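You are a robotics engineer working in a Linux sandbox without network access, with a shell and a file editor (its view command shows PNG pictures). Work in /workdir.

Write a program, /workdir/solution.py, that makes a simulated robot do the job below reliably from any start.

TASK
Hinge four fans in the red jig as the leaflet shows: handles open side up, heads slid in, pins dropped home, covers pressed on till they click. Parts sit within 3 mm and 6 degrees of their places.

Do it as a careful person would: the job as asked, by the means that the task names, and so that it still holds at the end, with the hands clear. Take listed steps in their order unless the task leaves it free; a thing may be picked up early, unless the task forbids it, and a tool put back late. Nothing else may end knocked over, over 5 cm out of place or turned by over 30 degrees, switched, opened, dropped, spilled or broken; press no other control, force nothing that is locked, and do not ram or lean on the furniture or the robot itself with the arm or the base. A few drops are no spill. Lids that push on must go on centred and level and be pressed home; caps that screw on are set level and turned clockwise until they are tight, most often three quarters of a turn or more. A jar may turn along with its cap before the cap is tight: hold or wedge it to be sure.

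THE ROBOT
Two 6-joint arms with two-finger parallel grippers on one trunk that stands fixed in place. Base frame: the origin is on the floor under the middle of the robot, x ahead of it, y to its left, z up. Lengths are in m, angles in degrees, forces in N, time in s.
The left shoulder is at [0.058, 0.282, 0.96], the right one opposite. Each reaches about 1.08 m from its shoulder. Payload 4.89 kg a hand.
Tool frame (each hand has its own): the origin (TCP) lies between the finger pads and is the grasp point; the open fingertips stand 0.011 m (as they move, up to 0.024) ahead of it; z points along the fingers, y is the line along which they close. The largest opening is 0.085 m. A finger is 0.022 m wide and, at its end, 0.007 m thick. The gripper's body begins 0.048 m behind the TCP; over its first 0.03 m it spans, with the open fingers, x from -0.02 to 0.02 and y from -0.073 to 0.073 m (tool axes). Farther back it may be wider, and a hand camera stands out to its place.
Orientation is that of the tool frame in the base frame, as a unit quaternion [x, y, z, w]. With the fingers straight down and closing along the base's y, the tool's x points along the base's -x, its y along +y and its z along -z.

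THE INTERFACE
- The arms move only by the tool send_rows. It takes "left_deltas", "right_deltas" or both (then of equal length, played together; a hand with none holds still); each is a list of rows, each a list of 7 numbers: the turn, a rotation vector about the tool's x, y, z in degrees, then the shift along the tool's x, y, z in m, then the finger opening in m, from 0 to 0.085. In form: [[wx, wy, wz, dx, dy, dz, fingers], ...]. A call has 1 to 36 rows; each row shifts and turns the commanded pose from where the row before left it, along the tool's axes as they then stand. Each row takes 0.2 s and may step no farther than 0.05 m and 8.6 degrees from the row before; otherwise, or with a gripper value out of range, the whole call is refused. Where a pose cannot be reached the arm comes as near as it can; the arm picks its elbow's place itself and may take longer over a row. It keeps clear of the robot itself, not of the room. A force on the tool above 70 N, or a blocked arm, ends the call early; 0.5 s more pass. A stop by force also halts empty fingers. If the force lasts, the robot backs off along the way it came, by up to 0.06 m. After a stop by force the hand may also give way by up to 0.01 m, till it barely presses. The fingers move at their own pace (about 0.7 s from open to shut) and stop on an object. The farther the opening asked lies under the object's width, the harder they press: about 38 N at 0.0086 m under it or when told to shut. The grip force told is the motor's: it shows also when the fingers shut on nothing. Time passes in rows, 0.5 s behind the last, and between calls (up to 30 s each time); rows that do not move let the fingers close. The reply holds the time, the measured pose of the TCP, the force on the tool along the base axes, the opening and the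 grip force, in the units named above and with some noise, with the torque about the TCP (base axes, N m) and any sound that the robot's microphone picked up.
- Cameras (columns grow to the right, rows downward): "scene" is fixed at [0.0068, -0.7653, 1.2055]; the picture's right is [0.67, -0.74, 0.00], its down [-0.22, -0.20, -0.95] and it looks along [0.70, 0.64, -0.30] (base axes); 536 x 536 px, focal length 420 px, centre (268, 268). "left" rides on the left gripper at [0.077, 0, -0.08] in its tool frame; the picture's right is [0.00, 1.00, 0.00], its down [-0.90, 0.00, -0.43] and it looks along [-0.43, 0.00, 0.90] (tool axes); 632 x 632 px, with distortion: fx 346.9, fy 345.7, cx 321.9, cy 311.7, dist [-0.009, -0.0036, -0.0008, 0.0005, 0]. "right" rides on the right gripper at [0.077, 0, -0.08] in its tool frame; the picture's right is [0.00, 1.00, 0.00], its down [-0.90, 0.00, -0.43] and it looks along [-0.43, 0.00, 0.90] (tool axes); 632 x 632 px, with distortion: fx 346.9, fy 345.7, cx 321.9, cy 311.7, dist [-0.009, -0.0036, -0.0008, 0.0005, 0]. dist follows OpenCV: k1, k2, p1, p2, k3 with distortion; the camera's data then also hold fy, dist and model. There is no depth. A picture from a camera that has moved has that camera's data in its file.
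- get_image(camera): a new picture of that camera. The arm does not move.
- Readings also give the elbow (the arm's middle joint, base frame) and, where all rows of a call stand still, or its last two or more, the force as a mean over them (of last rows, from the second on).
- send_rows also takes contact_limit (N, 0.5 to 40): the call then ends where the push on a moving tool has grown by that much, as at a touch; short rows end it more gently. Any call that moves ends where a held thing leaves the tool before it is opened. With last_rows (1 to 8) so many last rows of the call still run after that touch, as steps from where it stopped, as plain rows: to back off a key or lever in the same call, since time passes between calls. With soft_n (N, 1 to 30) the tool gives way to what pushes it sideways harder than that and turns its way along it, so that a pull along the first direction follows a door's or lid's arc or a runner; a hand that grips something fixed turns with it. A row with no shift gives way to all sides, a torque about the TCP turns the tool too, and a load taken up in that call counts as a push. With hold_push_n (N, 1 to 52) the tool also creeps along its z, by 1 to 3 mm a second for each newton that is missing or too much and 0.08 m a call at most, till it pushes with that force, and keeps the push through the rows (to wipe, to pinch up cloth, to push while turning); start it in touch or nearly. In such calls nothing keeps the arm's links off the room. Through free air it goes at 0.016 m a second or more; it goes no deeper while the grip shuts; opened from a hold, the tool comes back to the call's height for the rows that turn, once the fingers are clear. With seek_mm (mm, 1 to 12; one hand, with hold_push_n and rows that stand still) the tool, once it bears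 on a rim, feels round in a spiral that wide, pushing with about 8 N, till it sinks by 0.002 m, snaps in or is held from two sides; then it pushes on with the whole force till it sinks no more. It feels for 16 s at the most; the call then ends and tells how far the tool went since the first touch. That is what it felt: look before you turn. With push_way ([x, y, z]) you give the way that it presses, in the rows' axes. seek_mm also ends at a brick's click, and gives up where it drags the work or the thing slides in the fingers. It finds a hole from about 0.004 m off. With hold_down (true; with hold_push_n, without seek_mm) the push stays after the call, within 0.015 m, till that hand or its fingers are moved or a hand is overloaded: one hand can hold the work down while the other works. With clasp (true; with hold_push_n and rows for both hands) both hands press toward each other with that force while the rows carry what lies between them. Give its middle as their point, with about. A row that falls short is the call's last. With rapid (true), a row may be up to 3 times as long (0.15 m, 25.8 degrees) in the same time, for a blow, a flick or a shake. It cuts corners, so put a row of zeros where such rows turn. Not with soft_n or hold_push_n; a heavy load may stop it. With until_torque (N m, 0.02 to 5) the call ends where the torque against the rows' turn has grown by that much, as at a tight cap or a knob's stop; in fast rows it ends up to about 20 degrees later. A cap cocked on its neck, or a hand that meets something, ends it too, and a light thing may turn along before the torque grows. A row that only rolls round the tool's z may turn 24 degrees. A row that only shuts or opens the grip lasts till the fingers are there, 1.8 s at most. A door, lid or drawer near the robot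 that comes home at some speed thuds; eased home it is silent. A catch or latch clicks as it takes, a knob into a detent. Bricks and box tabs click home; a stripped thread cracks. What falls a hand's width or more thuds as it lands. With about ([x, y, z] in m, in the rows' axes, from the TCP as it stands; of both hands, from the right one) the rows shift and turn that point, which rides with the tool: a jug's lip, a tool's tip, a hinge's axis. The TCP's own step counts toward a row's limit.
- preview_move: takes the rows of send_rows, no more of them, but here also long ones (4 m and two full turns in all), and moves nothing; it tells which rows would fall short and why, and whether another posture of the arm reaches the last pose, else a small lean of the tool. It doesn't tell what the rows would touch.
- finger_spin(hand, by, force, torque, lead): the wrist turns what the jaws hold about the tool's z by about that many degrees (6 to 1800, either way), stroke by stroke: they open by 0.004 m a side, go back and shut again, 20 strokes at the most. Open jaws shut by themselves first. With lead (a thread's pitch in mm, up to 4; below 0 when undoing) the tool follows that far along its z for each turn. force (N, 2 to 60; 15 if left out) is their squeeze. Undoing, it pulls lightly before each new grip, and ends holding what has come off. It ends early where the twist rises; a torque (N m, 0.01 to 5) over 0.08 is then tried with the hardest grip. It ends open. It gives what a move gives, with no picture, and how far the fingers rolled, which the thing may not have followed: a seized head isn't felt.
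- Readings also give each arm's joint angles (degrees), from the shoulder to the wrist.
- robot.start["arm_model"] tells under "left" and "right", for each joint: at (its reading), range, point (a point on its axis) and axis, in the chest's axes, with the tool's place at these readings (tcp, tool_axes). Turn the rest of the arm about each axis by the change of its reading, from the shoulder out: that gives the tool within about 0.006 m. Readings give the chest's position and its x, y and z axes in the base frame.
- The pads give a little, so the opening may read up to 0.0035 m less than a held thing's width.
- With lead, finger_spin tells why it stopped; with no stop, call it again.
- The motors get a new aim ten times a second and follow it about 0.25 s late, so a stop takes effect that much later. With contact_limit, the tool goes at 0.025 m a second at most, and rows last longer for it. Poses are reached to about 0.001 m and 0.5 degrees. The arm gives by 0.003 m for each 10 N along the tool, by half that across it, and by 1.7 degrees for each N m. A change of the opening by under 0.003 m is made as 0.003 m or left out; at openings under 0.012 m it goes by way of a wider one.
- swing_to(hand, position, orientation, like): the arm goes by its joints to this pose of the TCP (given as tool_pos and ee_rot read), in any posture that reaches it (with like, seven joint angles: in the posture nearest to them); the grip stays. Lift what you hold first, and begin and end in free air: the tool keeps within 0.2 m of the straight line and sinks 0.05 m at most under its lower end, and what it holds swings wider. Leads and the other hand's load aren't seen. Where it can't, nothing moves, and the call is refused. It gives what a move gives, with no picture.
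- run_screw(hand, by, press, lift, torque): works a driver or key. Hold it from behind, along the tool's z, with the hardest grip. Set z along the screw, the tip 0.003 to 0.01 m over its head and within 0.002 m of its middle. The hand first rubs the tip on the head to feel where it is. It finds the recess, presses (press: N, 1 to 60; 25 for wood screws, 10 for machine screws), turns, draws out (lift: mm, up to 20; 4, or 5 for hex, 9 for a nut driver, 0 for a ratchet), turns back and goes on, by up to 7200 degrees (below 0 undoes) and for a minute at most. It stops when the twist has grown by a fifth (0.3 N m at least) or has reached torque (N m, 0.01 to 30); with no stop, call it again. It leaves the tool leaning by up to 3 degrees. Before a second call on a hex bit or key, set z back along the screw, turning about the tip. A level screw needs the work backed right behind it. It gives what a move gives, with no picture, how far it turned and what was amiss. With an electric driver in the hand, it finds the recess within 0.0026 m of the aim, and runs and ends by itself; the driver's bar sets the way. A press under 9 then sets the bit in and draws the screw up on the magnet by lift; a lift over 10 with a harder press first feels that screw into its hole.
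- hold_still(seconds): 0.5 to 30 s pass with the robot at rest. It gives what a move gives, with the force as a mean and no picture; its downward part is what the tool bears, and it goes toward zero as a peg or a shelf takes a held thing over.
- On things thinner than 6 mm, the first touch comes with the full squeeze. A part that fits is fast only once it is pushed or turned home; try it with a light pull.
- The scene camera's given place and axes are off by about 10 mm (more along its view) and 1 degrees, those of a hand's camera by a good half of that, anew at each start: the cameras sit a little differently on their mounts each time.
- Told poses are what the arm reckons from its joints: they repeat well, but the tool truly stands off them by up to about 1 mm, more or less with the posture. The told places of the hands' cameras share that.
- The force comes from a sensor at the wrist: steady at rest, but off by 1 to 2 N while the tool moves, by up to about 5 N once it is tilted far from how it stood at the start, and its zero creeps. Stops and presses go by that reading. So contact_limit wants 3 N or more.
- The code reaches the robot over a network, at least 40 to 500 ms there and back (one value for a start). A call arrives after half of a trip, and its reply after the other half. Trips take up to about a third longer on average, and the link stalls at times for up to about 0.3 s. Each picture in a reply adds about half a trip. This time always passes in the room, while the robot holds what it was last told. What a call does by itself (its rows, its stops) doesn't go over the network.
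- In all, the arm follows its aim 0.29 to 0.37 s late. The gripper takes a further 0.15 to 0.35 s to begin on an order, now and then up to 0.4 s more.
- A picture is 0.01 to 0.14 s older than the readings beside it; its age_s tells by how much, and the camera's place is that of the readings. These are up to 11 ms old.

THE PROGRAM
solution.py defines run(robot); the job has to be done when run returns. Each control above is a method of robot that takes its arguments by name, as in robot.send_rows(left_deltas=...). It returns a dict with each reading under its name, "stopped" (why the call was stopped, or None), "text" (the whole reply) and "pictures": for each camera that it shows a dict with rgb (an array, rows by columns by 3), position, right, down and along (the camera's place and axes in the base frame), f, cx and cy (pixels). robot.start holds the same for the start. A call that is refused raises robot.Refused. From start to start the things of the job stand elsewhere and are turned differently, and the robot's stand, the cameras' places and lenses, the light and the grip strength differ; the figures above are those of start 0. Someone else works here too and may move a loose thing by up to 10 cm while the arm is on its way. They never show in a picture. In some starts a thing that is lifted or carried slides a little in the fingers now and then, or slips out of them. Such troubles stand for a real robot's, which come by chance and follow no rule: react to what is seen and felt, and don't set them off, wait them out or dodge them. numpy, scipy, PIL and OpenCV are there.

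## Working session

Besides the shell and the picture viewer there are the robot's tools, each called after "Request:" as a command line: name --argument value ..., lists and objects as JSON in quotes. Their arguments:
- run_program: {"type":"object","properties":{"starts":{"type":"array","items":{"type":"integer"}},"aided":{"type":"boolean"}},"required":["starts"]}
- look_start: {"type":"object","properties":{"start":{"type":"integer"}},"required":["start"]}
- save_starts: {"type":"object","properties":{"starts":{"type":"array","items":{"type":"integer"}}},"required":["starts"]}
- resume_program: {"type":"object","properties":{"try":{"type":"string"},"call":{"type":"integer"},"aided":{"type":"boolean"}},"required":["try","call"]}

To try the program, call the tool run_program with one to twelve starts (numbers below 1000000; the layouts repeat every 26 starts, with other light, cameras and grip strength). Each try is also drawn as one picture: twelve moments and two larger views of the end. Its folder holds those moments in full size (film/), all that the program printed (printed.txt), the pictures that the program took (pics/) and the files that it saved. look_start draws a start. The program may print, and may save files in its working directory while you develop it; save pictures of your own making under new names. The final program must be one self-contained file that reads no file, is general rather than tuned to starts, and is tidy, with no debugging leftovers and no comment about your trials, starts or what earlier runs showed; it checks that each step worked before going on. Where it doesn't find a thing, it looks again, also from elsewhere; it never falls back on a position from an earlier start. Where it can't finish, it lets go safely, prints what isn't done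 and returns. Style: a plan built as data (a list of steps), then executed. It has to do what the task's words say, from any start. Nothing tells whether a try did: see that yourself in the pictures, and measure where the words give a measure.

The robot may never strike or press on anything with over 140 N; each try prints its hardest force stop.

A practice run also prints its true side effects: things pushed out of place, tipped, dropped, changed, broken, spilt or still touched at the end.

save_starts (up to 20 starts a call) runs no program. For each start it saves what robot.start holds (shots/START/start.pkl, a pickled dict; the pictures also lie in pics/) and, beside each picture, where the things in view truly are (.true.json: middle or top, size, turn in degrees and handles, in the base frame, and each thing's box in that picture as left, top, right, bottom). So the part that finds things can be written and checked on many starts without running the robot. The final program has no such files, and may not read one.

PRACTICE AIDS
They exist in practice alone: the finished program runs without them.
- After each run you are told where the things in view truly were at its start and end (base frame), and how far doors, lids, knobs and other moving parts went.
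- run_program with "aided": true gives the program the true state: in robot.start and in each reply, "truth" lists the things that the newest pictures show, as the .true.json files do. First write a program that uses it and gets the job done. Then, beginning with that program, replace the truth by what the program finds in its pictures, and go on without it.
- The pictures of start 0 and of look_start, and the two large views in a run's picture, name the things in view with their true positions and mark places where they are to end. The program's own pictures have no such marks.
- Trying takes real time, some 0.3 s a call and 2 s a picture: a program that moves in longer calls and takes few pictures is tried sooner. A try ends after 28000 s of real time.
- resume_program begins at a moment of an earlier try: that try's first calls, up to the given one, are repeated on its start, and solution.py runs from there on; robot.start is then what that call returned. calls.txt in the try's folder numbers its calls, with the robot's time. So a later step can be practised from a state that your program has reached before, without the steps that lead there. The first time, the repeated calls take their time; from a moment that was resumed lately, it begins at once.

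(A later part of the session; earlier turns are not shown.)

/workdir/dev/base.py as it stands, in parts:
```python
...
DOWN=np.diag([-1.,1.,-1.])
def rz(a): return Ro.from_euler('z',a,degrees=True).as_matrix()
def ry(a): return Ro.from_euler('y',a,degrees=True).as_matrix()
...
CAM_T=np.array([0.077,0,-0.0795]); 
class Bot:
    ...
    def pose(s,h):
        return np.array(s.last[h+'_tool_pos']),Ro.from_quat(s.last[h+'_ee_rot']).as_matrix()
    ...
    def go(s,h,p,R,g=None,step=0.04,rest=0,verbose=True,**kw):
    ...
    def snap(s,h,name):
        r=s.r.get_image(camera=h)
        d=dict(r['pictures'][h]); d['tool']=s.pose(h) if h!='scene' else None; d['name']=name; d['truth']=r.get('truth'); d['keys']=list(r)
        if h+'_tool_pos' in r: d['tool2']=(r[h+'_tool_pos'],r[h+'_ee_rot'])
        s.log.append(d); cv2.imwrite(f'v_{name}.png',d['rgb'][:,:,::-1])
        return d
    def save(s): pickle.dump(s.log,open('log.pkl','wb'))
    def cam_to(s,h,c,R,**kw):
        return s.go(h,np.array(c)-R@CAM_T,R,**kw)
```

View /workdir/dev/o.png

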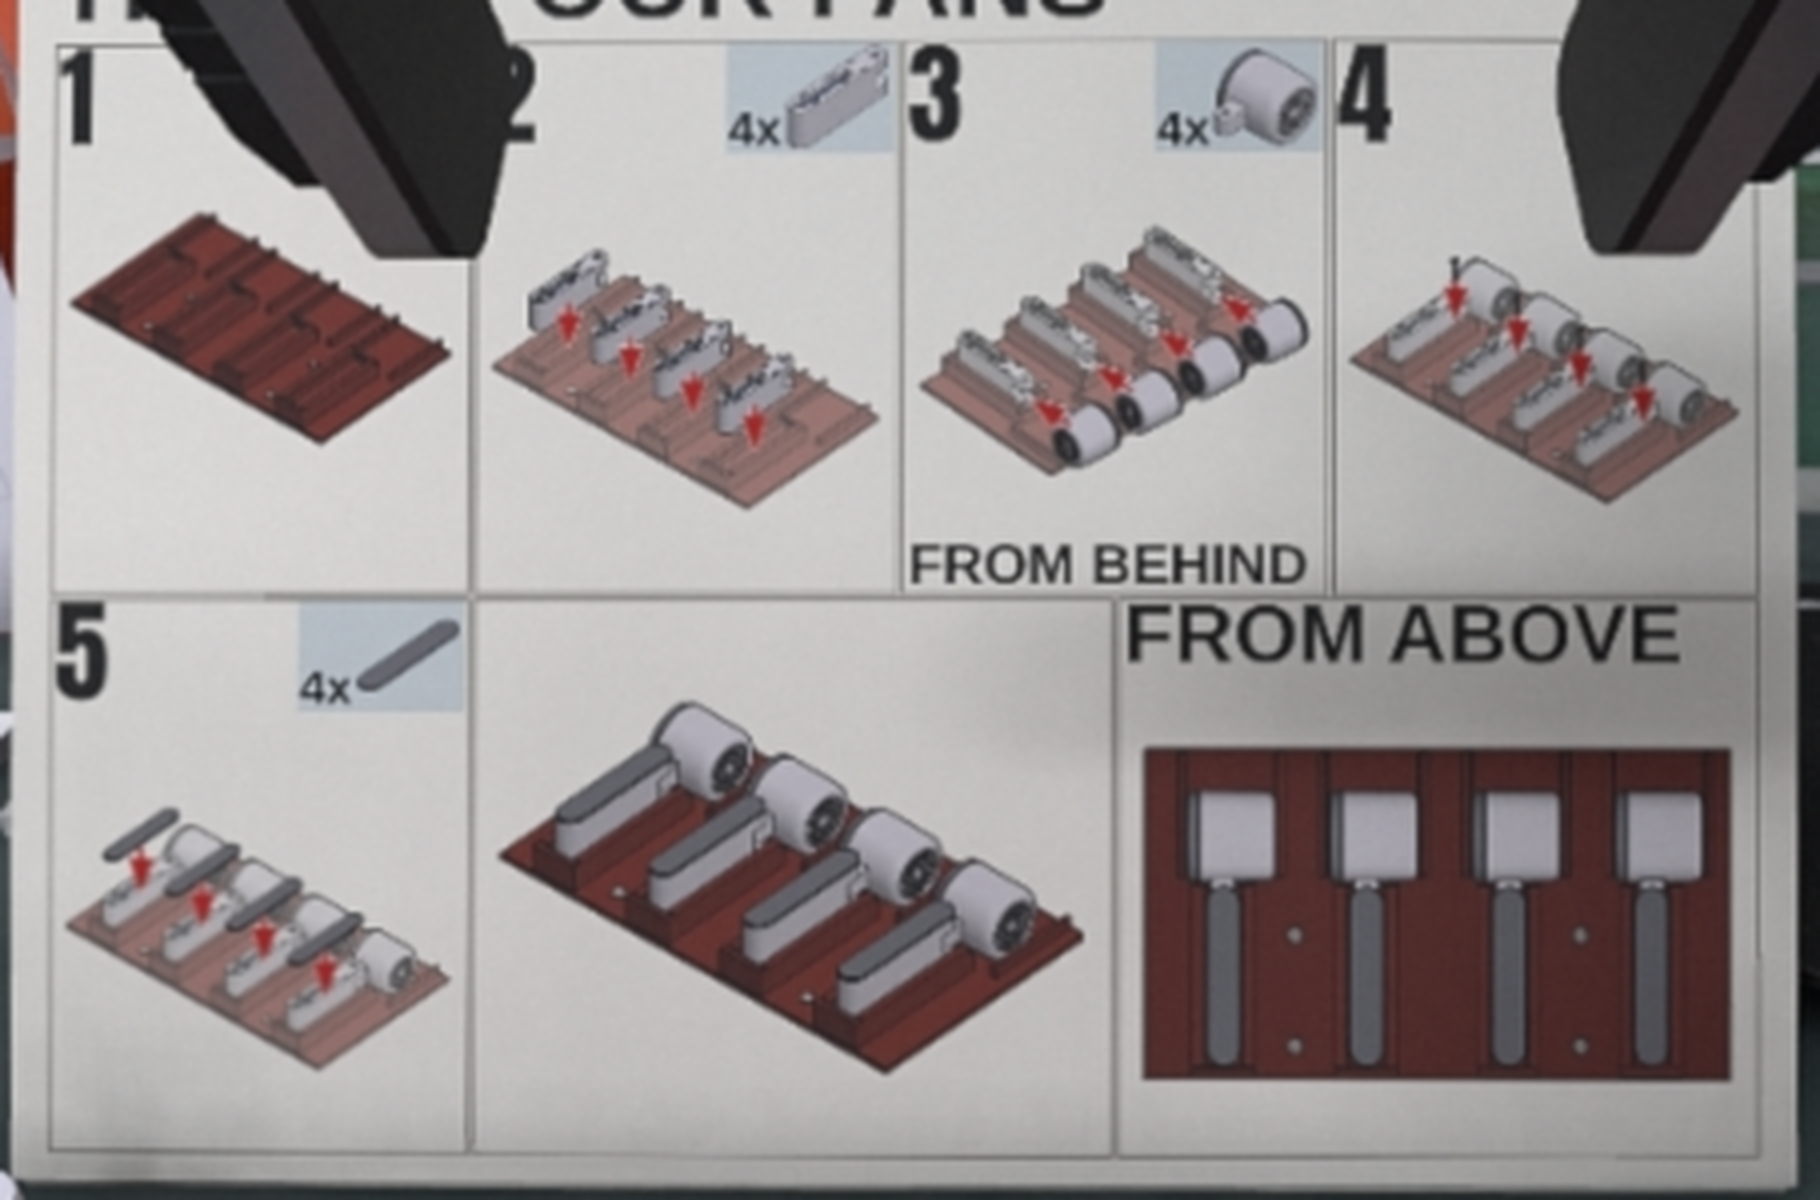

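View /workdir/runs/004_start0/film.png

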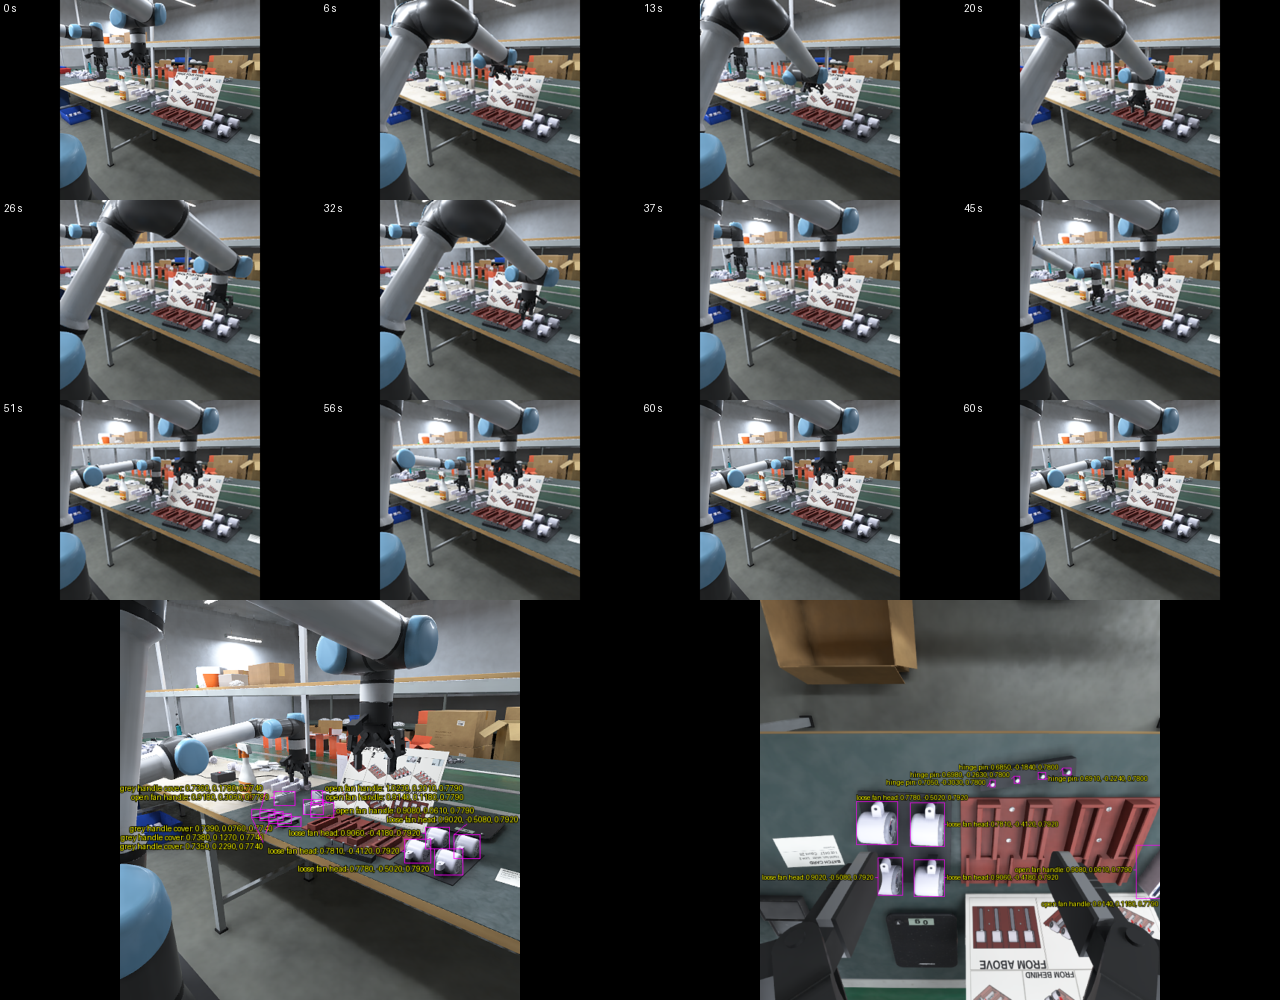

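```bash
cd /workdir; cat > dev/ba.py <<'E'
import numpy as np, cv2, pickle, sys
from scipy.spatial.transform import Rotation as Ro
from scipy.optimize import least_squares
from scipy.sparse import lil_matrix
np.set_printoptions(precision=4,suppress=True,linewidth=200)
def campose(d):
    R=np.column_stack([d['right'],d['down'],d['along']]); u,_,vt=np.linalg.svd(R); return np.array(d['position']),u@vt
def K(d): return np.array([[d['f'],0,d['cx']],[0,d['fy'],d['cy']],[0,0,1]])
def norm(d,uv): return cv2.undistortPoints(np.array(uv,float).reshape(-1,1,2),K(d),np.array(d['dist'])).reshape(-1,2)
def tracks(L,maxd=0.6):
    sift=cv2.SIFT_create(3000,contrastThreshold=0.015,enable_precise_upscale=True); F=[]
    st=np.stack([cv2.cvtColor(d['rgb'],cv2.COLOR_RGB2GRAY) for d in L]).astype(float)
    mask=(st.std(0)>12).astype(np.uint8); mask=cv2.erode(mask,np.ones((7,7),np.uint8))
    for d in L:
        k,de=sift.detectAndCompute(cv2.cvtColor(d['rgb'],cv2.COLOR_RGB2GRAY),mask)
        F.append((norm(d,[x.pt for x in k]),de))
    bf=cv2.BFMatcher(); M=[]
    for i in range(len(L)):
        for j in range(i+1,len(L)):
            m=[a for a,b in bf.knnMatch(F[i][1],F[j][1],k=2) if a.distance<0.7*b.distance]
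            if len(m)<12: continue
            a=F[i][0][[x.queryIdx for x in m]]; b=F[j][0][[x.trainIdx for x in m]]
            M.append((i,j,a,b))
    return M
def epi(P,M):
    out=[]
    for i,j,a,b in M:
        ra=np.c_[a,np.ones(len(a))]@P[i][1].T; rb=np.c_[b,np.ones(len(b))]@P[j][1].T
        t=P[j][0]-P[i][0]
        na=np.cross(t,ra); nb=np.cross(t,rb)
        e=(na*rb).sum(1); la=(nb@P[i][1])[:,:2]; lb=(na@P[j][1])[:,:2]
        out.append(347*e/np.sqrt((la**2).sum(1)+(lb**2).sum(1)))
    return np.concatenate(out)
def poses(L,x,free=False):
    P=[]
    for n,d in enumerate(L):
        p,R=campose(d); p=p+R@x[:3]*1e-3; R=R@Ro.from_rotvec(np.radians(x[3:6])).as_matrix()
        if free:
            y=x[6+6*n:12+6*n]; p=p+y[:3]*1e-3; R=Ro.from_rotvec(np.radians(y[3:])).as_matrix()@R
        P.append((p,R))
    return P
if __name__=='__main__':
    L=pickle.load(open(sys.argv[1],'rb')); a,b=int(sys.argv[2]),int(sys.argv[3]); L=L[a:b]
    for d in L:
        p,R=campose(d); tp,tR=d['tool']; print(d['name'],tR.T@(p-tp),np.degrees(Ro.from_matrix(tR.T@R).as_rotvec()))
    M=tracks(L); print(len(M),sum(len(m[2]) for m in M))
    x=np.zeros(6)
    for sc in(5,2,0.7,0.4):
        r=least_squares(lambda x:epi(poses(L,x),M),x,loss='cauchy',f_scale=sc); x=r.x; print(x,np.median(abs(r.fun)))
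    x=np.r_[x,np.zeros(6*len(L))]
    def f(x):
        e=epi(poses(L,x,True),M)/0.3
        return np.r_[np.sign(e)*np.sqrt(np.log1p(e**2)),(x[6:].reshape(-1,6)/[.3,.3,.3,.05,.05,.05]).ravel()]
    r=least_squares(f,x,max_nfev=30); x=r.x; print(x[:6],np.median(abs(epi(poses(L,x,True),M)))); print(x[6:].reshape(-1,6))
E
time python3 dev/ba.py runs/004_start0/log.pkl 0 13;  python3 dev/ba.py runs/004_start0/log.pkl 13 21
```

```text
a [ 0.0772  0.0003 -0.0792] [-19.992  -20.0551  88.4043]
leaf1 [ 0.0771  0.0001 -0.0792] [-20.0051 -20.0776  88.3851]
leaf2 [ 0.0768  0.0005 -0.0801] [-19.8838 -19.9377  88.4139]
leaf3 [ 0.0769  0.0009 -0.0798] [-19.926  -19.925   88.4683]
leaf4 [ 0.0771  0.0003 -0.0798] [-19.945  -19.9096  88.4708]
leaf5 [ 0.0769  0.0006 -0.0795] [-19.8473 -19.9815  88.3967]
jig1 [ 0.077   0.0001 -0.0794] [-20.0852 -19.9396  88.3894]
jig2 [ 0.0765  0.0004 -0.0797] [-19.9617 -19.9942  88.3829]
jig3 [ 0.077   0.0003 -0.0796] [-19.9173 -19.9244  88.3588]
pin1 [ 0.0772  0.0005 -0.0798] [-20.0149 -19.8638  88.4078]
head1 [ 0.077   0.0004 -0.0793] [-19.9243 -19.9693  88.3735]
head2 [ 0.0774  0.0001 -0.0795] [-20.0869 -20.0032  88.4104]
head3 [ 0.0764  0.0003 -0.0795] [-20.0575 -19.9755  88.3779]
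78 8851
[ 0.004  -5.6534  5.6432  0.2972  0.012   0.0789] 0.6779968268049816
[ 0.3382 -3.5335  5.3353  0.2191  0.1131  0.1148] 0.5948802554793746
[ 0.2607 -3.0964  5.3351  0.1829  0.1375  0.1236] 0.5831636891487086
[ 0.2741 -2.9892  5.418   0.1564  0.1449  0.1244] 0.5913786783640559
[-0.0585 -3.645   5.1036  0.1857  0.0949  0.0991] 0.5157565039468633
[[ 0.3174 -0.0357 -0.2978 -0.0265  0.0486 -0.0021]
 [-0.2093  0.2893  0.0458 -0.0024 -0.017  -0.0131]
 [ 0.1907  0.0068  0.1073  0.0063  0.0243  0.0035]
 [-0.1041 -0.1202 -0.1824  0.0088 -0.049  -0.0077]
 [ 0.1522  0.0125  0.2232  0.005   0.0363  0.0207]
 [-0.2475 -0.0409  0.1301  0.0132 -0.0029  0.0052]
 [-0.0318  0.0982 -0.181  -0.0004 -0.0274  0.0022]
 [-0.0596  0.0665  0.0985 -0.0047 -0.0038 -0.0115]
 [ 0.1488 -0.0152  0.0229  0.0027  0.0171 -0.0217]
 [ 0.0884 -0.1988  0.2216 -0.0122  0.037   0.0022]
 [-0.0548  0.2302  0.0148  0.0326  0.0064  0.0613]
 [-0.2718 -0.2109 -0.0774 -0.0281 -0.0756  0.0004]
 [ 0.0812 -0.0819 -0.1257 -0.0059 -0.0016 -0.0171]]
cov1 [ 0.0767  0.0005 -0.0795] [-19.9313 -19.9053  88.4201]
cov2 [ 0.077  -0.0001 -0.0793] [-20.0442 -20.0326  88.4096]
cov3 [ 0.0769 -0.0002 -0.0794] [-19.9091 -19.9207  88.3593]
han0 [ 0.0769  0.0002 -0.0794] [-19.9586 -19.9244  88.4815]
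han1 [ 0.0768 -0.     -0.0791] [-20.0444 -19.9662  88.3168]
han2 [ 0.0772 -0.0001 -0.0794] [-20.0736 -19.9683  88.3223]
han3 [ 0.0768  0.0001 -0.0799] [-20.0187 -19.9624  88.4775]
han4 [ 0.0768  0.0003 -0.0794] [-19.9005 -19.9297  88.4456]
26 942
[  5.2665 -16.3276  40.991    0.406   -0.7333  -0.0189] 16.449591718691103
[  0.7105 -19.9753  40.3767   0.2575   0.0826   0.541 ] 17.08867947704644
[  0.616  -20.1052  40.4325   0.2223   0.1735   0.5939] 16.95272178142956
[  0.6753 -20.2142  40.4569   0.2082   0.186    0.5947] 17.14862107389702
[  0.2551 -15.8515  35.3324   0.4388   0.4281   0.7145] 17.457339121048008
[[ 0.158  -0.2056  0.1748 -0.0159 -0.0484 -0.0156]
 [ 0.0009  0.0398 -0.0234 -0.0045 -0.0011  0.0127]
 [-0.0005  0.0008 -0.0438  0.0156 -0.0115 -0.0038]
 [-0.3939  0.0372  0.2205  0.0165 -0.0239  0.0002]
 [-0.0088  0.2509  0.0907  0.0325  0.1301 -0.0175]
 [ 0.0527  0.1206 -0.2209 -0.0354 -0.055   0.0098]
 [ 0.2194 -0.2406 -0.1021  0.0098 -0.0194  0.0258]
 [-0.028  -0.0029 -0.0959 -0.0162  0.0043 -0.011 ]]
real	0m18.190s
user	0m24.566s
sys	0m0.330s
```

```bash
cd /workdir; cat > dev/ba2.py <<'E'
import sys; sys.path.insert(0,'dev')
from ba import *
L=pickle.load(open(sys.argv[1],'rb')); a,b=int(sys.argv[2]),int(sys.argv[3]); L=L[a:b]
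M=tracks(L)
M=[(i,j,a[k],b[k]) for i,j,a,b in M for k in [np.linalg.norm(a-b,axis=1)>0.02] if k.sum()>8]
x=np.zeros(6)
for sc in(5,2,0.7,0.4):
    r=least_squares(lambda x:epi(poses(L,x),M),x,loss='cauchy',f_scale=sc); x=r.x; print(x,np.median(abs(r.fun)))
M2=[]
for m in M:
    e=epi(poses(L,x),[m]); k=abs(e)<2
    if k.sum()>8: M2.append((m[0],m[1],m[2][k],m[3][k]))
    if k.sum()>150: print(L[m[0]]['name'],L[m[1]]['name'],len(e),k.sum(),np.median(e[k]).round(2),np.std(e[k]).round(2))
M=M2
def und(a,q):
    r2=(a**2).sum(1,keepdims=True)
    return (a*[1+q[0]*.01,1+q[1]*.01]+q[2:4]/347)*(1+q[4]*.01*r2)
for intr in(0,1):
  y=np.r_[x,np.zeros(6*len(L)),np.zeros(5)]
  def ee(y):
    MM=[(i,j,und(a,y[-5:]),und(b,y[-5:])) for i,j,a,b in M]
    return epi(poses(L,y,True),MM)
  def f(y):
    e=ee(y)/0.3
    return np.r_[np.sign(e)*np.sqrt(np.log1p(e**2)),(y[6:-5].reshape(-1,6)/[.3,.3,.3,.05,.05,.05]).ravel(),y[-5:]*(0.1 if intr else 1e3)]
  r=least_squares(f,y,max_nfev=20); y=r.x; print(y[:6],y[-5:],np.median(abs(ee(y)))); 
  if not intr: print(y[6:-5].reshape(-1,6))
E
time python3 dev/ba2.py runs/004_start0/log.pkl 0 13;  python3 dev/ba2.py runs/004_start0/log.pkl 13 21
```

```text
[ 0.2198 -5.2871  5.6176  0.2778  0.0001  0.079 ] 0.6456458256242172
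[ 0.3705 -3.4951  5.3331  0.2169  0.1112  0.1148] 0.5649829801677784
[ 0.2662 -3.0918  5.3344  0.1829  0.1372  0.1236] 0.5660152900918647
[ 0.2763 -2.9882  5.417   0.1567  0.1448  0.1244] 0.569380064632858
a leaf1 200 151 -0.12 0.38
leaf1 leaf2 453 341 0.03 0.28
leaf1 leaf3 374 274 0.07 0.31
leaf1 leaf4 421 322 -0.03 0.34
leaf1 leaf5 498 369 -0.1 0.28
leaf2 leaf3 578 450 -0.03 0.37
leaf2 leaf4 584 475 0.02 0.29
leaf2 leaf5 406 292 0.01 0.27
leaf3 leaf4 493 379 0.01 0.35
leaf3 leaf5 407 277 0.13 0.22
leaf4 leaf5 432 303 -0.07 0.29
[-0.0576 -3.721   4.9746  0.1597  0.0992  0.134 ] [-0.  0.  0.  0. -0.] 0.1042326503982252
[[ 0.157   0.0221 -0.3724 -0.0183  0.0586 -0.007 ]
 [-0.2461  0.2273  0.0616 -0.0047 -0.0071 -0.0144]
 [ 0.2372 -0.0645  0.0707  0.0024  0.0211 -0.0061]
 [-0.1026 -0.2096 -0.175  -0.0067 -0.0422 -0.0324]
 [ 0.2361  0.0727  0.2403 -0.0019  0.0366  0.0117]
 [-0.2637 -0.0716 -0.0136  0.0092  0.0027  0.0003]
 [-0.0158 -0.0358 -0.3162  0.027  -0.005   0.0179]
 [-0.0266  0.048  -0.0043  0.0069 -0.0038  0.0041]
 [-0.1892  0.0218 -0.0335  0.0152  0.0214  0.0186]
 [-0.0847 -0.0441  0.0538 -0.0085  0.0133  0.0154]
 [ 0.1073  0.1449  0.1057  0.0312 -0.0566  0.0007]
 [ 0.1395 -0.0605  0.2486 -0.013  -0.0213 -0.0125]
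 [ 0.0516 -0.0508  0.1344  0.0178 -0.0151 -0.0054]]
[-0.2792 -3.946   5.1107  0.2017  0.062   0.1229] [-0.1806  0.0279  0.456   0.2246 -0.0306] 0.10500608301801155
[ 12.1094 -40.8029 120.0869   0.7924  -1.8012  -1.0219] 24.03156269802097
[ 10.0666 -39.1613 118.2662   0.3433   0.069    0.5496] 24.498767285249812
[  9.9304 -39.1731 118.3396   0.2809   0.2332   0.6528] 24.852491136333903
[  9.9432 -39.2829 118.5057   0.2554   0.2356   0.6458] 24.87724556947366
[154.8732 -57.1916 110.7072   0.467   -0.5152  -0.3595] [-0. -0.  0.  0. -0.] 0.16128709987663997
[[ 0.0092  0.0885  0.0238 -0.0111 -0.0563 -0.0057]
 [ 0.     -0.     -0.     -0.     -0.      0.    ]
 [-0.     -0.     -0.      0.     -0.      0.    ]
 [-0.0227 -0.1406 -0.0451  0.0068 -0.0232  0.0029]
 [ 0.0562 -0.0094  0.1209  0.0642  0.1346 -0.0236]
 [-0.0426  0.0616 -0.0995 -0.0583 -0.0544  0.0258]
 [ 0.0365  0.0421  0.0349  0.0027 -0.0093  0.0029]
 [-0.0365 -0.0421 -0.0349 -0.0033  0.0086 -0.0015]]
[-359.0834 -130.5192  147.5121   -3.7947    2.8877    8.4569] [-29.6317  -9.2671   2.5392  -9.5902   0.875 ] 0.15521971921063915
real	0m20.149s
user	0m27.240s
sys	0m0.286s
```

```bash
cd /workdir; cat > dev/t.py <<'E'
import sys; sys.path.insert(0,'dev')
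from ba import *
L=pickle.load(open('runs/004_start0/log.pkl','rb'))[13:]
M=tracks(L)
for m in M:
    e=epi(poses(L,np.zeros(6)),[m]); print(L[m[0]]['name'],L[m[1]]['name'],len(e),(abs(e)<4).sum(), (np.linalg.norm(m[2]-m[3],axis=1)<0.02).sum(), len(np.unique(m[3],axis=0)))
E
python3 dev/t.py
```

```text
cov1 cov2 18 6 0 13
cov1 cov3 28 3 0 22
cov1 han0 90 63 1 70
cov1 han1 44 28 2 31
cov1 han2 51 33 1 33
cov1 han3 28 5 1 22
cov1 han4 41 6 1 26
cov2 cov3 25 2 0 13
cov2 han0 12 3 0 12
cov2 han1 15 0 0 9
cov2 han4 17 1 0 9
cov3 han0 24 3 0 20
cov3 han1 18 1 0 14
cov3 han2 26 0 0 11
cov3 han3 17 1 0 9
cov3 han4 13 0 0 10
han0 han1 36 20 0 29
han0 han2 63 27 1 43
han0 han3 31 4 1 20
han0 han4 42 4 0 25
han1 han2 144 114 110 102
han1 han3 29 4 0 16
han1 han4 33 4 0 21
han2 han3 37 5 0 21
han2 han4 29 2 0 18
han3 han4 31 15 1 21
```

```bash
cd /workdir; cat > dev/ortho.py <<'E'
import sys; sys.path.insert(0,'/workdir/dev')
from ba import *
def proj(d,P,X):
    c=(np.asarray(X)-P[0])@P[1]; x=c[...,0]/c[...,2]; y=c[...,1]/c[...,2]; k1,k2,p1,p2,k3=d['dist']; r2=x*x+y*y
    g=1+k1*r2+k2*r2*r2
    return np.stack([d['f']*(x*g+2*p1*x*y+p2*(r2+2*x*x))+d['cx'],d['fy']*(y*g+p1*(r2+2*y*y)+2*p2*x*y)+d['cy']],-1)
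def plane(d,P,o,u,v,nu,nv,res):
    U,V=np.meshgrid(np.arange(nu)*res,np.arange(nv)*res)
    X=np.array(o)+U[...,None]*u+V[...,None]*v
    uv=proj(d,P,X).astype(np.float32)
    return cv2.remap(d['rgb'],uv[...,0],uv[...,1],cv2.INTER_CUBIC)[:,:,::-1].copy()
def ortho(d,P,x0,x1,y0,y1,z,res=0.0003,grid=0.01):
    im=plane(d,P,[x1,y1,z],np.array([0,-1,0]),np.array([-1,0,0]),int((y1-y0)/res),int((x1-x0)/res),res)
    for x in np.arange(np.ceil(x0/grid),x1/grid)*grid:
        r=int(round((x1-x)/res)); cv2.line(im,(0,r),(12,r),(0,255,255),1); cv2.putText(im,'%d'%round(x*1000),(14,r+4),0,0.4,(0,255,255),1)
    for y in np.arange(np.ceil(y0/grid),y1/grid)*grid:
        c=int(round((y1-y)/res)); cv2.line(im,(c,0),(c,12),(0,255,255),1); cv2.putText(im,'%d'%round(y*1000),(c-14,24),0,0.33,(0,255,255),1)
    return im
def tri(obs):
    A=np.zeros((3,3)); b=np.zeros(3)
    for d,P,uv in obs:
        r=P[1]@np.r_[norm(d,[uv])[0],1]; r/=np.linalg.norm(r); M=np.eye(3)-np.outer(r,r); A+=M; b+=M@P[0]
    X=np.linalg.solve(A,b); return X,[np.round(np.linalg.norm(proj(d,P,X)-uv),1) for d,P,uv in obs]
E
cat > dev/t.py <<'E'
import sys; sys.path.insert(0,'dev')
from ortho import *
L=pickle.load(open('runs/004_start0/log.pkl','rb'))[:13]
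P=poses(L,np.array([-0.0576,-3.721,4.9746,0.1597,0.0992,0.134]))
N={d['name']:(d,p) for d,p in zip(L,P)}
cv2.imwrite('dev/o.png',ortho(*N['jig2'],0.70,0.95,-0.37,0.01,0.764,0.00025))
def T(**k): print(*tri([(*N[n],np.array([631-u,631-v])) for n,(u,v) in k.items()]))
# screws (rotated picture coordinates)
T(jig1=(187,313),jig2=(188,222),leaf1=(207,484),leaf5=(172,478))
T(jig1=(433,312),jig2=(434,220),leaf1=(416,483),leaf5=(451,478))
T(jig1=(171,410),jig2=(188,317),leaf1=(184,583),leaf5=(121,608))
T(jig1=(450,408),jig2=(434,315),leaf1=(440,581),leaf5=(503,608))
T(jig1=(17,443),jig2=(62,347),leaf1=(36,621))
T(jig1=(602,440),jig2=(563,345),leaf1=(589,620))
T(jig1=(199,438),jig2=(215,344),leaf1=(209,614))
T(jig1=(229,262),jig2=(215,166),leaf1=(239,438),leaf5=(216,421))
E
python3 dev/t.py
```

```text
[ 0.8344 -0.0809  0.7674] [np.float64(0.1), np.float64(0.3), np.float64(0.5), np.float64(0.3)]
[ 0.8349 -0.2602  0.7664] [np.float64(0.5), np.float64(0.6), np.float64(0.6), np.float64(0.4)]
[ 0.7647 -0.0809  0.7683] [np.float64(0.2), np.float64(0.2), np.float64(0.3), np.float64(0.0)]
[ 0.7651 -0.2598  0.7681] [np.float64(0.4), np.float64(0.7), np.float64(0.3), np.float64(0.6)]
[0.7436 0.0111 0.769 ] [np.float64(1.6), np.float64(0.6), np.float64(1.3)]
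[ 0.7433 -0.353   0.7672] [np.float64(2.3), np.float64(1.0), np.float64(1.7)]
[ 0.7458 -0.1047  0.7812] [np.float64(0.7), np.float64(0.7), np.float64(0.3)]
[ 0.868  -0.1065  0.7836] [np.float64(7.2), np.float64(2.2), np.float64(1.0), np.float64(4.2)]
```

View /workdir/dev/o.png

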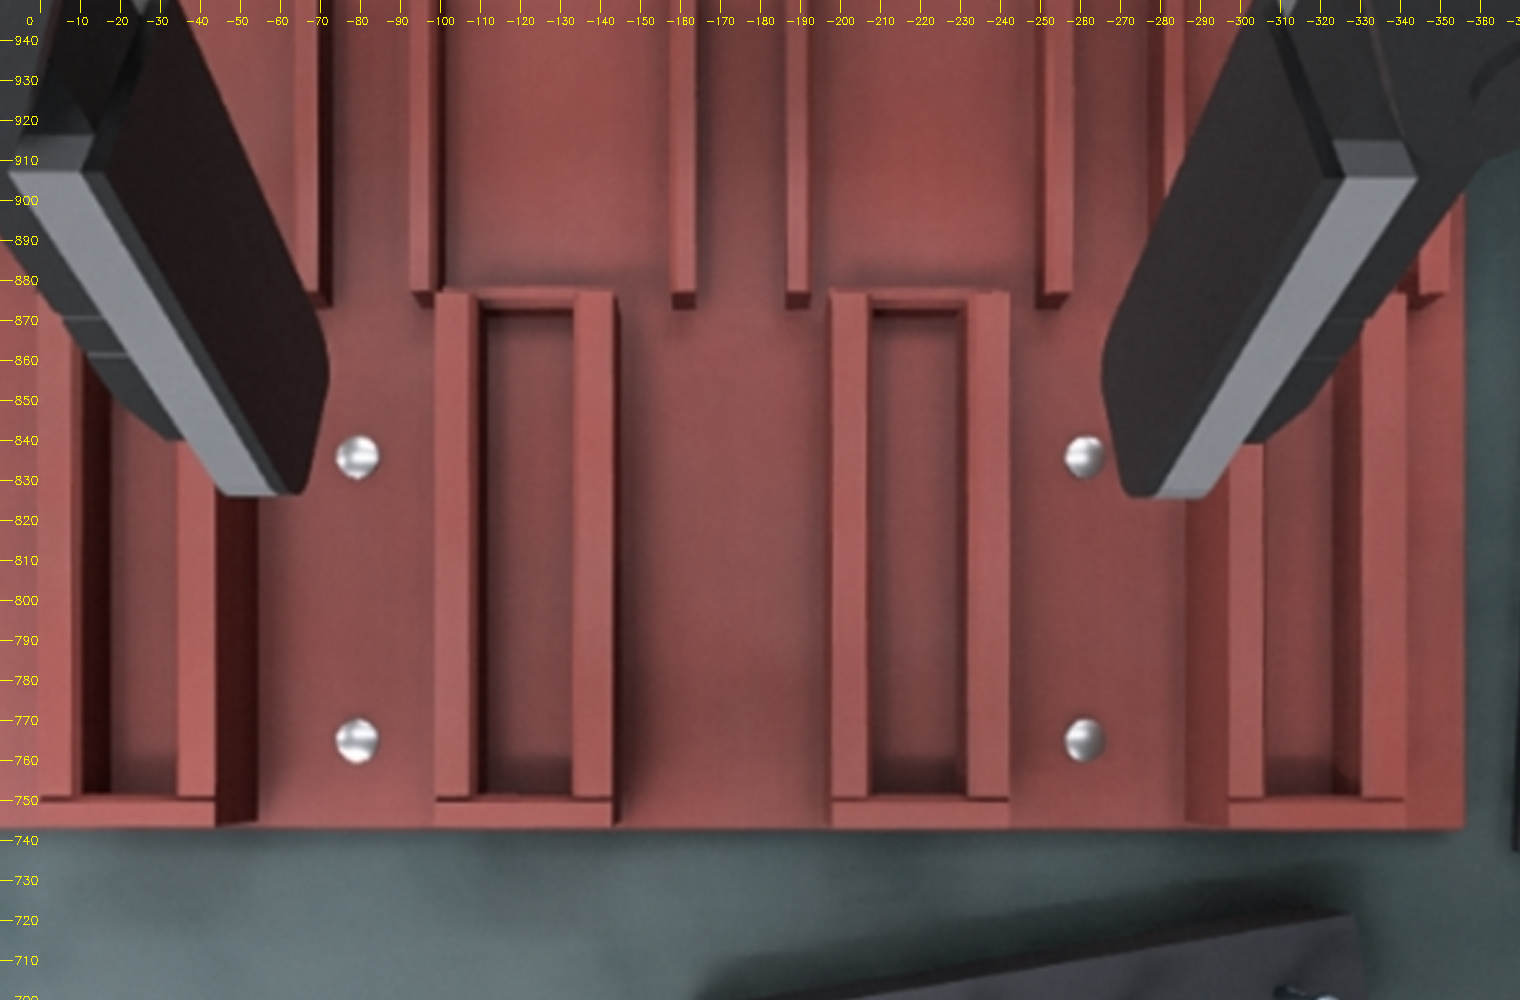

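```bash
cd /workdir; cat > dev/kin.py <<'E'
import numpy as np, pickle
from scipy.spatial.transform import Rotation as Ro
np.set_printoptions(precision=4,suppress=True,linewidth=200)
def fk(m,q,chest=np.array([0,0,0.96])):
    R=np.eye(3); t=np.zeros(3); pts=[]; ax=[]
    for a,p,q0,qi in zip(m['axis'],m['point'],m['at'],q):
        a=np.array(a,float); p=np.array(p,float)
        pts.append(R@p+t+chest); ax.append(R@a)
        if np.linalg.norm(a)<0.5: continue
        S=Ro.from_rotvec(a/np.linalg.norm(a)*np.radians(qi-q0)).as_matrix()
        t=R@(p-S@p)+t; R=R@S
    return R@np.array(m['tcp'])+t+chest, R@np.array(m['tool_axes']).T, np.array(pts), np.array(ax)
if __name__=='__main__':
    for s in (0,7,15):
        d=pickle.load(open(f'shots/{s}/start.pkl','rb'))
        for h in('left','right'):
            p,R,pts,ax=fk(d['arm_model'][h],np.zeros(7)); print(s,h,p,R.ravel()); 
            if s==0: print(np.c_[pts,ax])
E
python3 dev/kin.py
```

```text
0 left [0.16   0.044  1.7771] [-1.     -0.0001 -0.      0.     -0.     -1.      0.     -1.      0.    ]
[[ 0.06    0.42    0.96    0.      0.     -1.    ]
 [ 0.06    0.282   0.96    0.      1.      0.    ]
 [ 0.06    0.282   0.96    0.      0.      0.    ]
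 [ 0.06    0.413   1.385   0.      1.     -0.    ]
 [ 0.06    0.413   1.7771 -0.     -1.     -0.    ]
 [ 0.06    0.2861  1.7771  1.     -0.     -0.    ]
 [ 0.16    0.186   1.7771  0.      1.     -0.    ]]
0 right [ 0.16   -0.0439  1.777 ] [-1.      0.0001  0.      0.      0.0001  1.      0.0001  1.     -0.0001]
[[ 0.06   -0.42    0.96    0.      0.      1.    ]
 [ 0.06   -0.282   0.96    0.      1.      0.    ]
 [ 0.06   -0.282   0.96    0.      0.      0.    ]
 [ 0.06   -0.413   1.385   0.      1.      0.    ]
 [ 0.06   -0.413   1.777  -0.     -1.     -0.    ]
 [ 0.06   -0.286   1.777  -1.      0.      0.    ]
 [ 0.16   -0.1859  1.7769  0.      1.     -0.0001]]
7 left [0.16   0.044  1.7771] [-1.      0.     -0.0001  0.0001 -0.0001 -1.     -0.     -1.      0.0001]
7 right [ 0.1602 -0.044   1.777 ] [-1. -0. -0. -0. -0.  1. -0.  1.  0.]
15 left [0.16   0.0439 1.777 ] [-1.      0.0001 -0.0001  0.0001 -0.     -1.     -0.0001 -1.      0.    ]
15 right [ 0.16   -0.044   1.7771] [-1.      0.0001 -0.     -0.     -0.0001  1.      0.0001  1.      0.0001]
```

```bash
cd /workdir; cat dev/base.py > solution.py; cat >> solution.py <<'E'
def cam_tool(d):
    R=np.column_stack([d['right'],d['down'],d['along']])
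    a=np.radians(25.46); C=np.array([[0,-np.cos(a),-np.sin(a)],[1,0,0],[0,-np.sin(a),np.cos(a)]])
    Rt=R@C.T
    return d['position']-Rt@CAM_T,Rt
def run(robot):
    b=Bot(robot)
    def show(tag):
        r=b.last; d=robot.get_image(camera='right')['pictures']['right']; p,R=cam_tool(d)
        print(tag,'read',r['right_tool_pos'],np.degrees(Ro.from_matrix(b.pose('right')[1]@DOWN.T).as_rotvec()).round(2),'cam',p,np.degrees(Ro.from_matrix(R@DOWN.T).as_rotvec()).round(3),r['right_joint angles'],r['t'])
    b.go('right',[0.75,-0.2,0.9],DOWN); show('move')
    for i in range(3):
        b.last=robot.hold_still(seconds=0.5); show('hold')
    for i in range(4):
        b.last=robot.send_rows(right_deltas=[[0,0,0,0,0,0,0.085]]); show('zero')
    for i in range(4):
        b.last=robot.send_rows(right_deltas=[[0,0,0,0.0002,0,0,0.085]]); show('+.2')
    for i in range(3):
        b.last=robot.send_rows(right_deltas=[[0,0,0,0.04,0,0,0.085]]); show('+40')
        b.last=robot.send_rows(right_deltas=[[0,0,0,-0.04,0,0,0.085]]); show('-40')
    for i in range(2):
        b.last=robot.send_rows(right_deltas=[[0,0,8,0.04,0,0,0.085]]); show('turn')
        b.last=robot.send_rows(right_deltas=[[0,0,-8,0,0,0,0.085],[0,0,0,-0.04,0,0,0.085]]); show('back')
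    print(robot.preview_move(right_deltas=[[0,0,0,-0.3,0,0,0.085]]))
    # jig data set
    def look(h,t,dist,tilt,yaw,name,g=None):
        R=rz(yaw)@ry(-tilt)@DOWN; al=R@np.array([-0.43,0,0.903])
        b.cam_to(h,np.array(t)-al*dist,R,g=g,rest=1); b.snap(h,name)
    b.go('left',[0.55,0.35,1.08],DOWN)
    J=np.array([0.84,-0.17,0.765])
    look('right',J,0.30,-10,0,'j0'); look('right',J,0.28,10,0,'j1'); look('right',J,0.28,0,45,'j2'); look('right',J,0.28,0,90,'j3')
    look('right',J,0.30,-15,135,'j4');look('right',J,0.28,0,0,'j5'); look('right',J,0.28,0,-45,'j6'); look('right',J,0.28,0,-90,'j7'); look('right',J,0.28,-10,-135,'j8')
    look('right',J,0.28,0,0,'j9')
    K=np.array([0.80,-0.215,0.775])
    look('right',K,0.16,0,0,'k0'); look('right',K,0.16,-25,0,'k1'); look('right',K+[-.03,0,0],0.15,0,90,'k2'); look('right',K+[0.06,0,0],0.15,0,90,'k3'); look('right',K+[0.06,0,0],0.16,20,90,'k4')
    look('right',K+[-.03,0,0],0.16,20,90,'k5')
    look('right',K,0.18,-10,150,'k6'); look('right',K+[.08,0,0],0.16,0,0,'k7'); look('right',K+[.12,0,0],0.16,0,0,'k8')
    H=np.array([0.781,-0.412,0.792])
    look('right',H,0.2,0,0,'h0'); look('right',H,0.15,-20,0,'h1'); look('right',H,0.16,25,0,'h2'); look('right',H,0.16,20,-90,'h3'); look('right',H,0.16,0,-90,'h4'); look('right',H,0.16,0,-45,'h5')
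    Q=np.array([0.691,-0.224,0.785])
    look('right',Q,0.2,0,0,'p0'); look('right',Q,0.14,0,0,'p1'); look('right',Q,0.14,30,0,'p2');
    for g in (0.06,0.04,0.02,0.01,0.0):
        b.go('right',[0.70,-0.2,0.9],DOWN,g=g,rest=5); b.snap('right','g%02d'%(g*1000)); print(b.last['right_grip_width'])
    # the right hand seen by the left camera
    b.go('right',[0.60,-0.12,1.0],DOWN,g=0.085,rest=3)
    b.go('left',[0.60,0.25,1.05],rz(-90)@DOWN)
    R=rz(-90)@ry(-60)@DOWN
    b.cam_to('left',[0.58,0.19,1.08],R,rest=1); b.snap('left','x0'); b.snap('right','x0r')
    for g in (0.055,0.021,0.0):
        b.go('right',[0.60,-0.12,1.0],DOWN,g=g,rest=5); b.snap('left','x%02d'%(g*1000))
    b.go('right',[0.60,-0.12,1.0],rz(90)@DOWN,g=0.085,rest=5); b.snap('left','y85')
    for g in (0.055,0.035,0.021,0.0):
        b.go('right',[0.60,-0.12,1.0],rz(90)@DOWN,g=g,rest=5); b.snap('left','y%02d'%(g*1000))
    b.save()
E
```

```text
(no output)
```

Request:
run_program --starts '[0]'

```text
start 0: the program ran to its end; ended at 158 s after 133 calls; force stops 0; side effects: none; picture: runs/005_start0/film.png
truly, at the start (base frame, m): open fan handle middle [0.908, 0.061, 0.779], turned 168.0 degrees; loose fan head middle [0.781, -0.412, 0.792], turned -2.0 degrees; hinge pin middle [0.685, -0.184, 0.78], turned -80.0 degrees; open fan handle middle [0.914, 0.118, 0.779], turned 0.0 degrees; loose fan head middle [0.906, -0.418, 0.792], turned -2.0 degrees; hinge pin middle [0.691, -0.224, 0.78], turned -80.0 degrees; open fan handle middle [1.023, 0.201, 0.779], turned 62.0 degrees; loose fan head middle [0.778, -0.502, 0.792], turned -2.0 degrees; hinge pin middle [0.698, -0.263, 0.78], turned -80.0 degrees; open fan handle middle [0.918, 0.305, 0.779], turned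 175.0 degrees; loose fan head middle [0.902, -0.508, 0.792], turned -2.0 degrees; hinge pin middle [0.705, -0.303, 0.78], turned -80.0 degrees; grey handle cover middle [0.739, 0.076, 0.774], turned 2.0 degrees; grey handle cover middle [0.738, 0.127, 0.774], turned 2.0 degrees; grey handle cover middle [0.736, 0.178, 0.774], turned 2.0 degrees; grey handle cover middle [0.735, 0.229, 0.774], turned 1.0 degrees
truly, at the end (base frame, m): open fan handle middle [0.908, 0.061, 0.779], turned 168.0 degrees; loose fan head middle [0.781, -0.412, 0.792], turned -2.0 degrees; hinge pin middle [0.685, -0.184, 0.78], turned -80.0 degrees; open fan handle middle [0.914, 0.118, 0.779], turned 0.0 degrees; loose fan head middle [0.906, -0.418, 0.792], turned -2.0 degrees; hinge pin middle [0.691, -0.224, 0.78], turned -80.0 degrees; open fan handle middle [1.023, 0.201, 0.779], turned 62.0 degrees; loose fan head middle [0.778, -0.502, 0.792], turned -2.0 degrees; hinge pin middle [0.698, -0.263, 0.78], turned -80.0 degrees; open fan handle middle [0.918, 0.305, 0.779], turned 175.0 degrees; loose fan head middle [0.902, -0.508, 0.792], turned -2.0 degrees; hinge pin middle [0.705, -0.303, 0.78], turned -80.0 degrees; grey handle cover middle [0.739, 0.076, 0.774], turned 2.0 degrees; grey handle cover middle [0.738, 0.127, 0.774], turned 2.0 degrees; grey handle cover middle [0.736, 0.178, 0.774], turned 2.0 degrees; grey handle cover middle [0.735, 0.229, 0.774], turned 1.0 degrees
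truly, parts that move: spray bottle trigger turns from 0 (shut) to 20 (open) degrees: -0 at the start, -0 to -0 on the way, -0 at the end; kitchen scale tare button slides from 0 (shut) to 2 (open) mm: -0 at the start, -0 to -0 on the way, -0 at the end
deg [-0.1059  0.0439 -0.178 ] F [0.0, -0.1, -0.3] w 0.0852 None t 106.9 []
go right [ 0.682  -0.224   0.8861] err mm [-0.2 -1.   1. ] deg [0.2292 0.1146 0.2292] F [0.1, -0.3, 0.0] w 0.0852 None t 109.5 []
go right [ 0.7078 -0.224   0.8319] err mm [ 0.4   0.6  -0.02] deg [-0.2292  0.1146 -0.3438] F [-0.3, -0.3, -0.1] w 0.0852 None t 111.3 []
go right [ 0.6821 -0.224   0.834 ] err mm [ 0.0108 -0.7     0.7661] deg [ 0.2213 -0.1285  0.0593] F [0.7, 0.8, 0.6] w 0.0852 None t 113.6 []
go right [ 0.7 -0.2  0.9] err mm [-0.5 -0.1 -1. ] deg [ 0.      0.     -0.1146] F [-0.2, 0.0, -0.2] w 0.0604 None t 116.6 []
0.0604
go right [ 0.7 -0.2  0.9] err mm [0.2 0.4 0. ] deg [ 0.      0.     -0.1146] F [0.1, -0.1, -0.1] w 0.04 None t 119.0 []
0.04
go right [ 0.7 -0.2  0.9] err mm [ 0.2 -0.7  0.1] deg [0.     0.     0.3438] F [-0.2, -0.1, 0.1] w 0.02 None t 121.5 []
0.02
go right [ 0.7 -0.2  0.9] err mm [0.  0.7 0.1] deg [ 0.      0.     -0.1146] F [0.4, -0.2, -0.4] w 0.01 None t 123.9 []
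0.01
go right [ 0.7 -0.2  0.9] err mm [-0.5  0.1  0.1] deg [ 0.      0.     -0.1146] F [-0.2, 0.0, -0.2] w 0.0 None t 126.4 []
0.0
go right [ 0.6  -0.12  1.  ] err mm [-0.1 -0.6 -0.2] deg [-0.2292  0.      0.    ] F [0.2, 0.0, -0.3] w 0.0852 None t 129.2 []
go left [0.6  0.25 1.05] err mm [-0.6 -0.1 -0.3] deg [ 0.4859  0.3239 -0.081 ] F [0.0, 0.2, 0.7] w 0.0852 None t 132.5 []
go left [0.58   0.0827 1.1069] err mm [1.    0.649 1.366] deg [-0.163  -0.0919 -0.3211] F [1.8, 1.6, 0.5] w 0.0852 None t 135.1 []
go right [ 0.6  -0.12  1.  ] err mm [ 0.6  0.  -0.1] deg [ 0.     -0.3438  0.    ] F [0.1, 0.2, -0.5] w 0.0552 None t 137.9 []
go right [ 0.6  -0.12  1.  ] err mm [-0.2 -0.4  0. ] deg [0.1146 0.3438 0.    ] F [0.0, 0.2, -0.3] w 0.0212 None t 140.4 []
go right [ 0.6  -0.12  1.  ] err mm [-0.2  0.9 -0.1] deg [ 0.1146 -0.2292  0.    ] F [-0.1, 0.2, -0.6] w 0.0 None t 142.8 []
go right [ 0.6  -0.12  1.  ] err mm [ 0.5 -0.9  0.6] deg [0.081  0.081  0.3242] F [0.0, 0.0, -0.2] w 0.0852 None t 147.4 []
go right [ 0.6  -0.12  1.  ] err mm [-0.2 -0.1 -0.5] deg [ 0.081   0.081  -0.3242] F [0.1, -0.1, -0.2] w 0.0552 None t 149.9 []
go right [ 0.6  -0.12  1.  ] err mm [-0.3  0.   0.3] deg [0.081  0.081  0.1621] F [-0.1, 0.0, -0.2] w 0.0352 None t 152.3 []
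go right [ 0.6  -0.12  1.  ] err mm [-0.3  0.   0.3] deg [0.081  0.081  0.1621] F [-0.1, 0.0, -0.2] w 0.0212 None t 154.8 []
go right [ 0.6  -0.12  1.  ] err mm [ 0.6  0.5 -0.7] deg [-0.3242 -0.1621 -0.3242] F [0.2, -0.5, -0.1] w 0.0 None t 157.2 []
```

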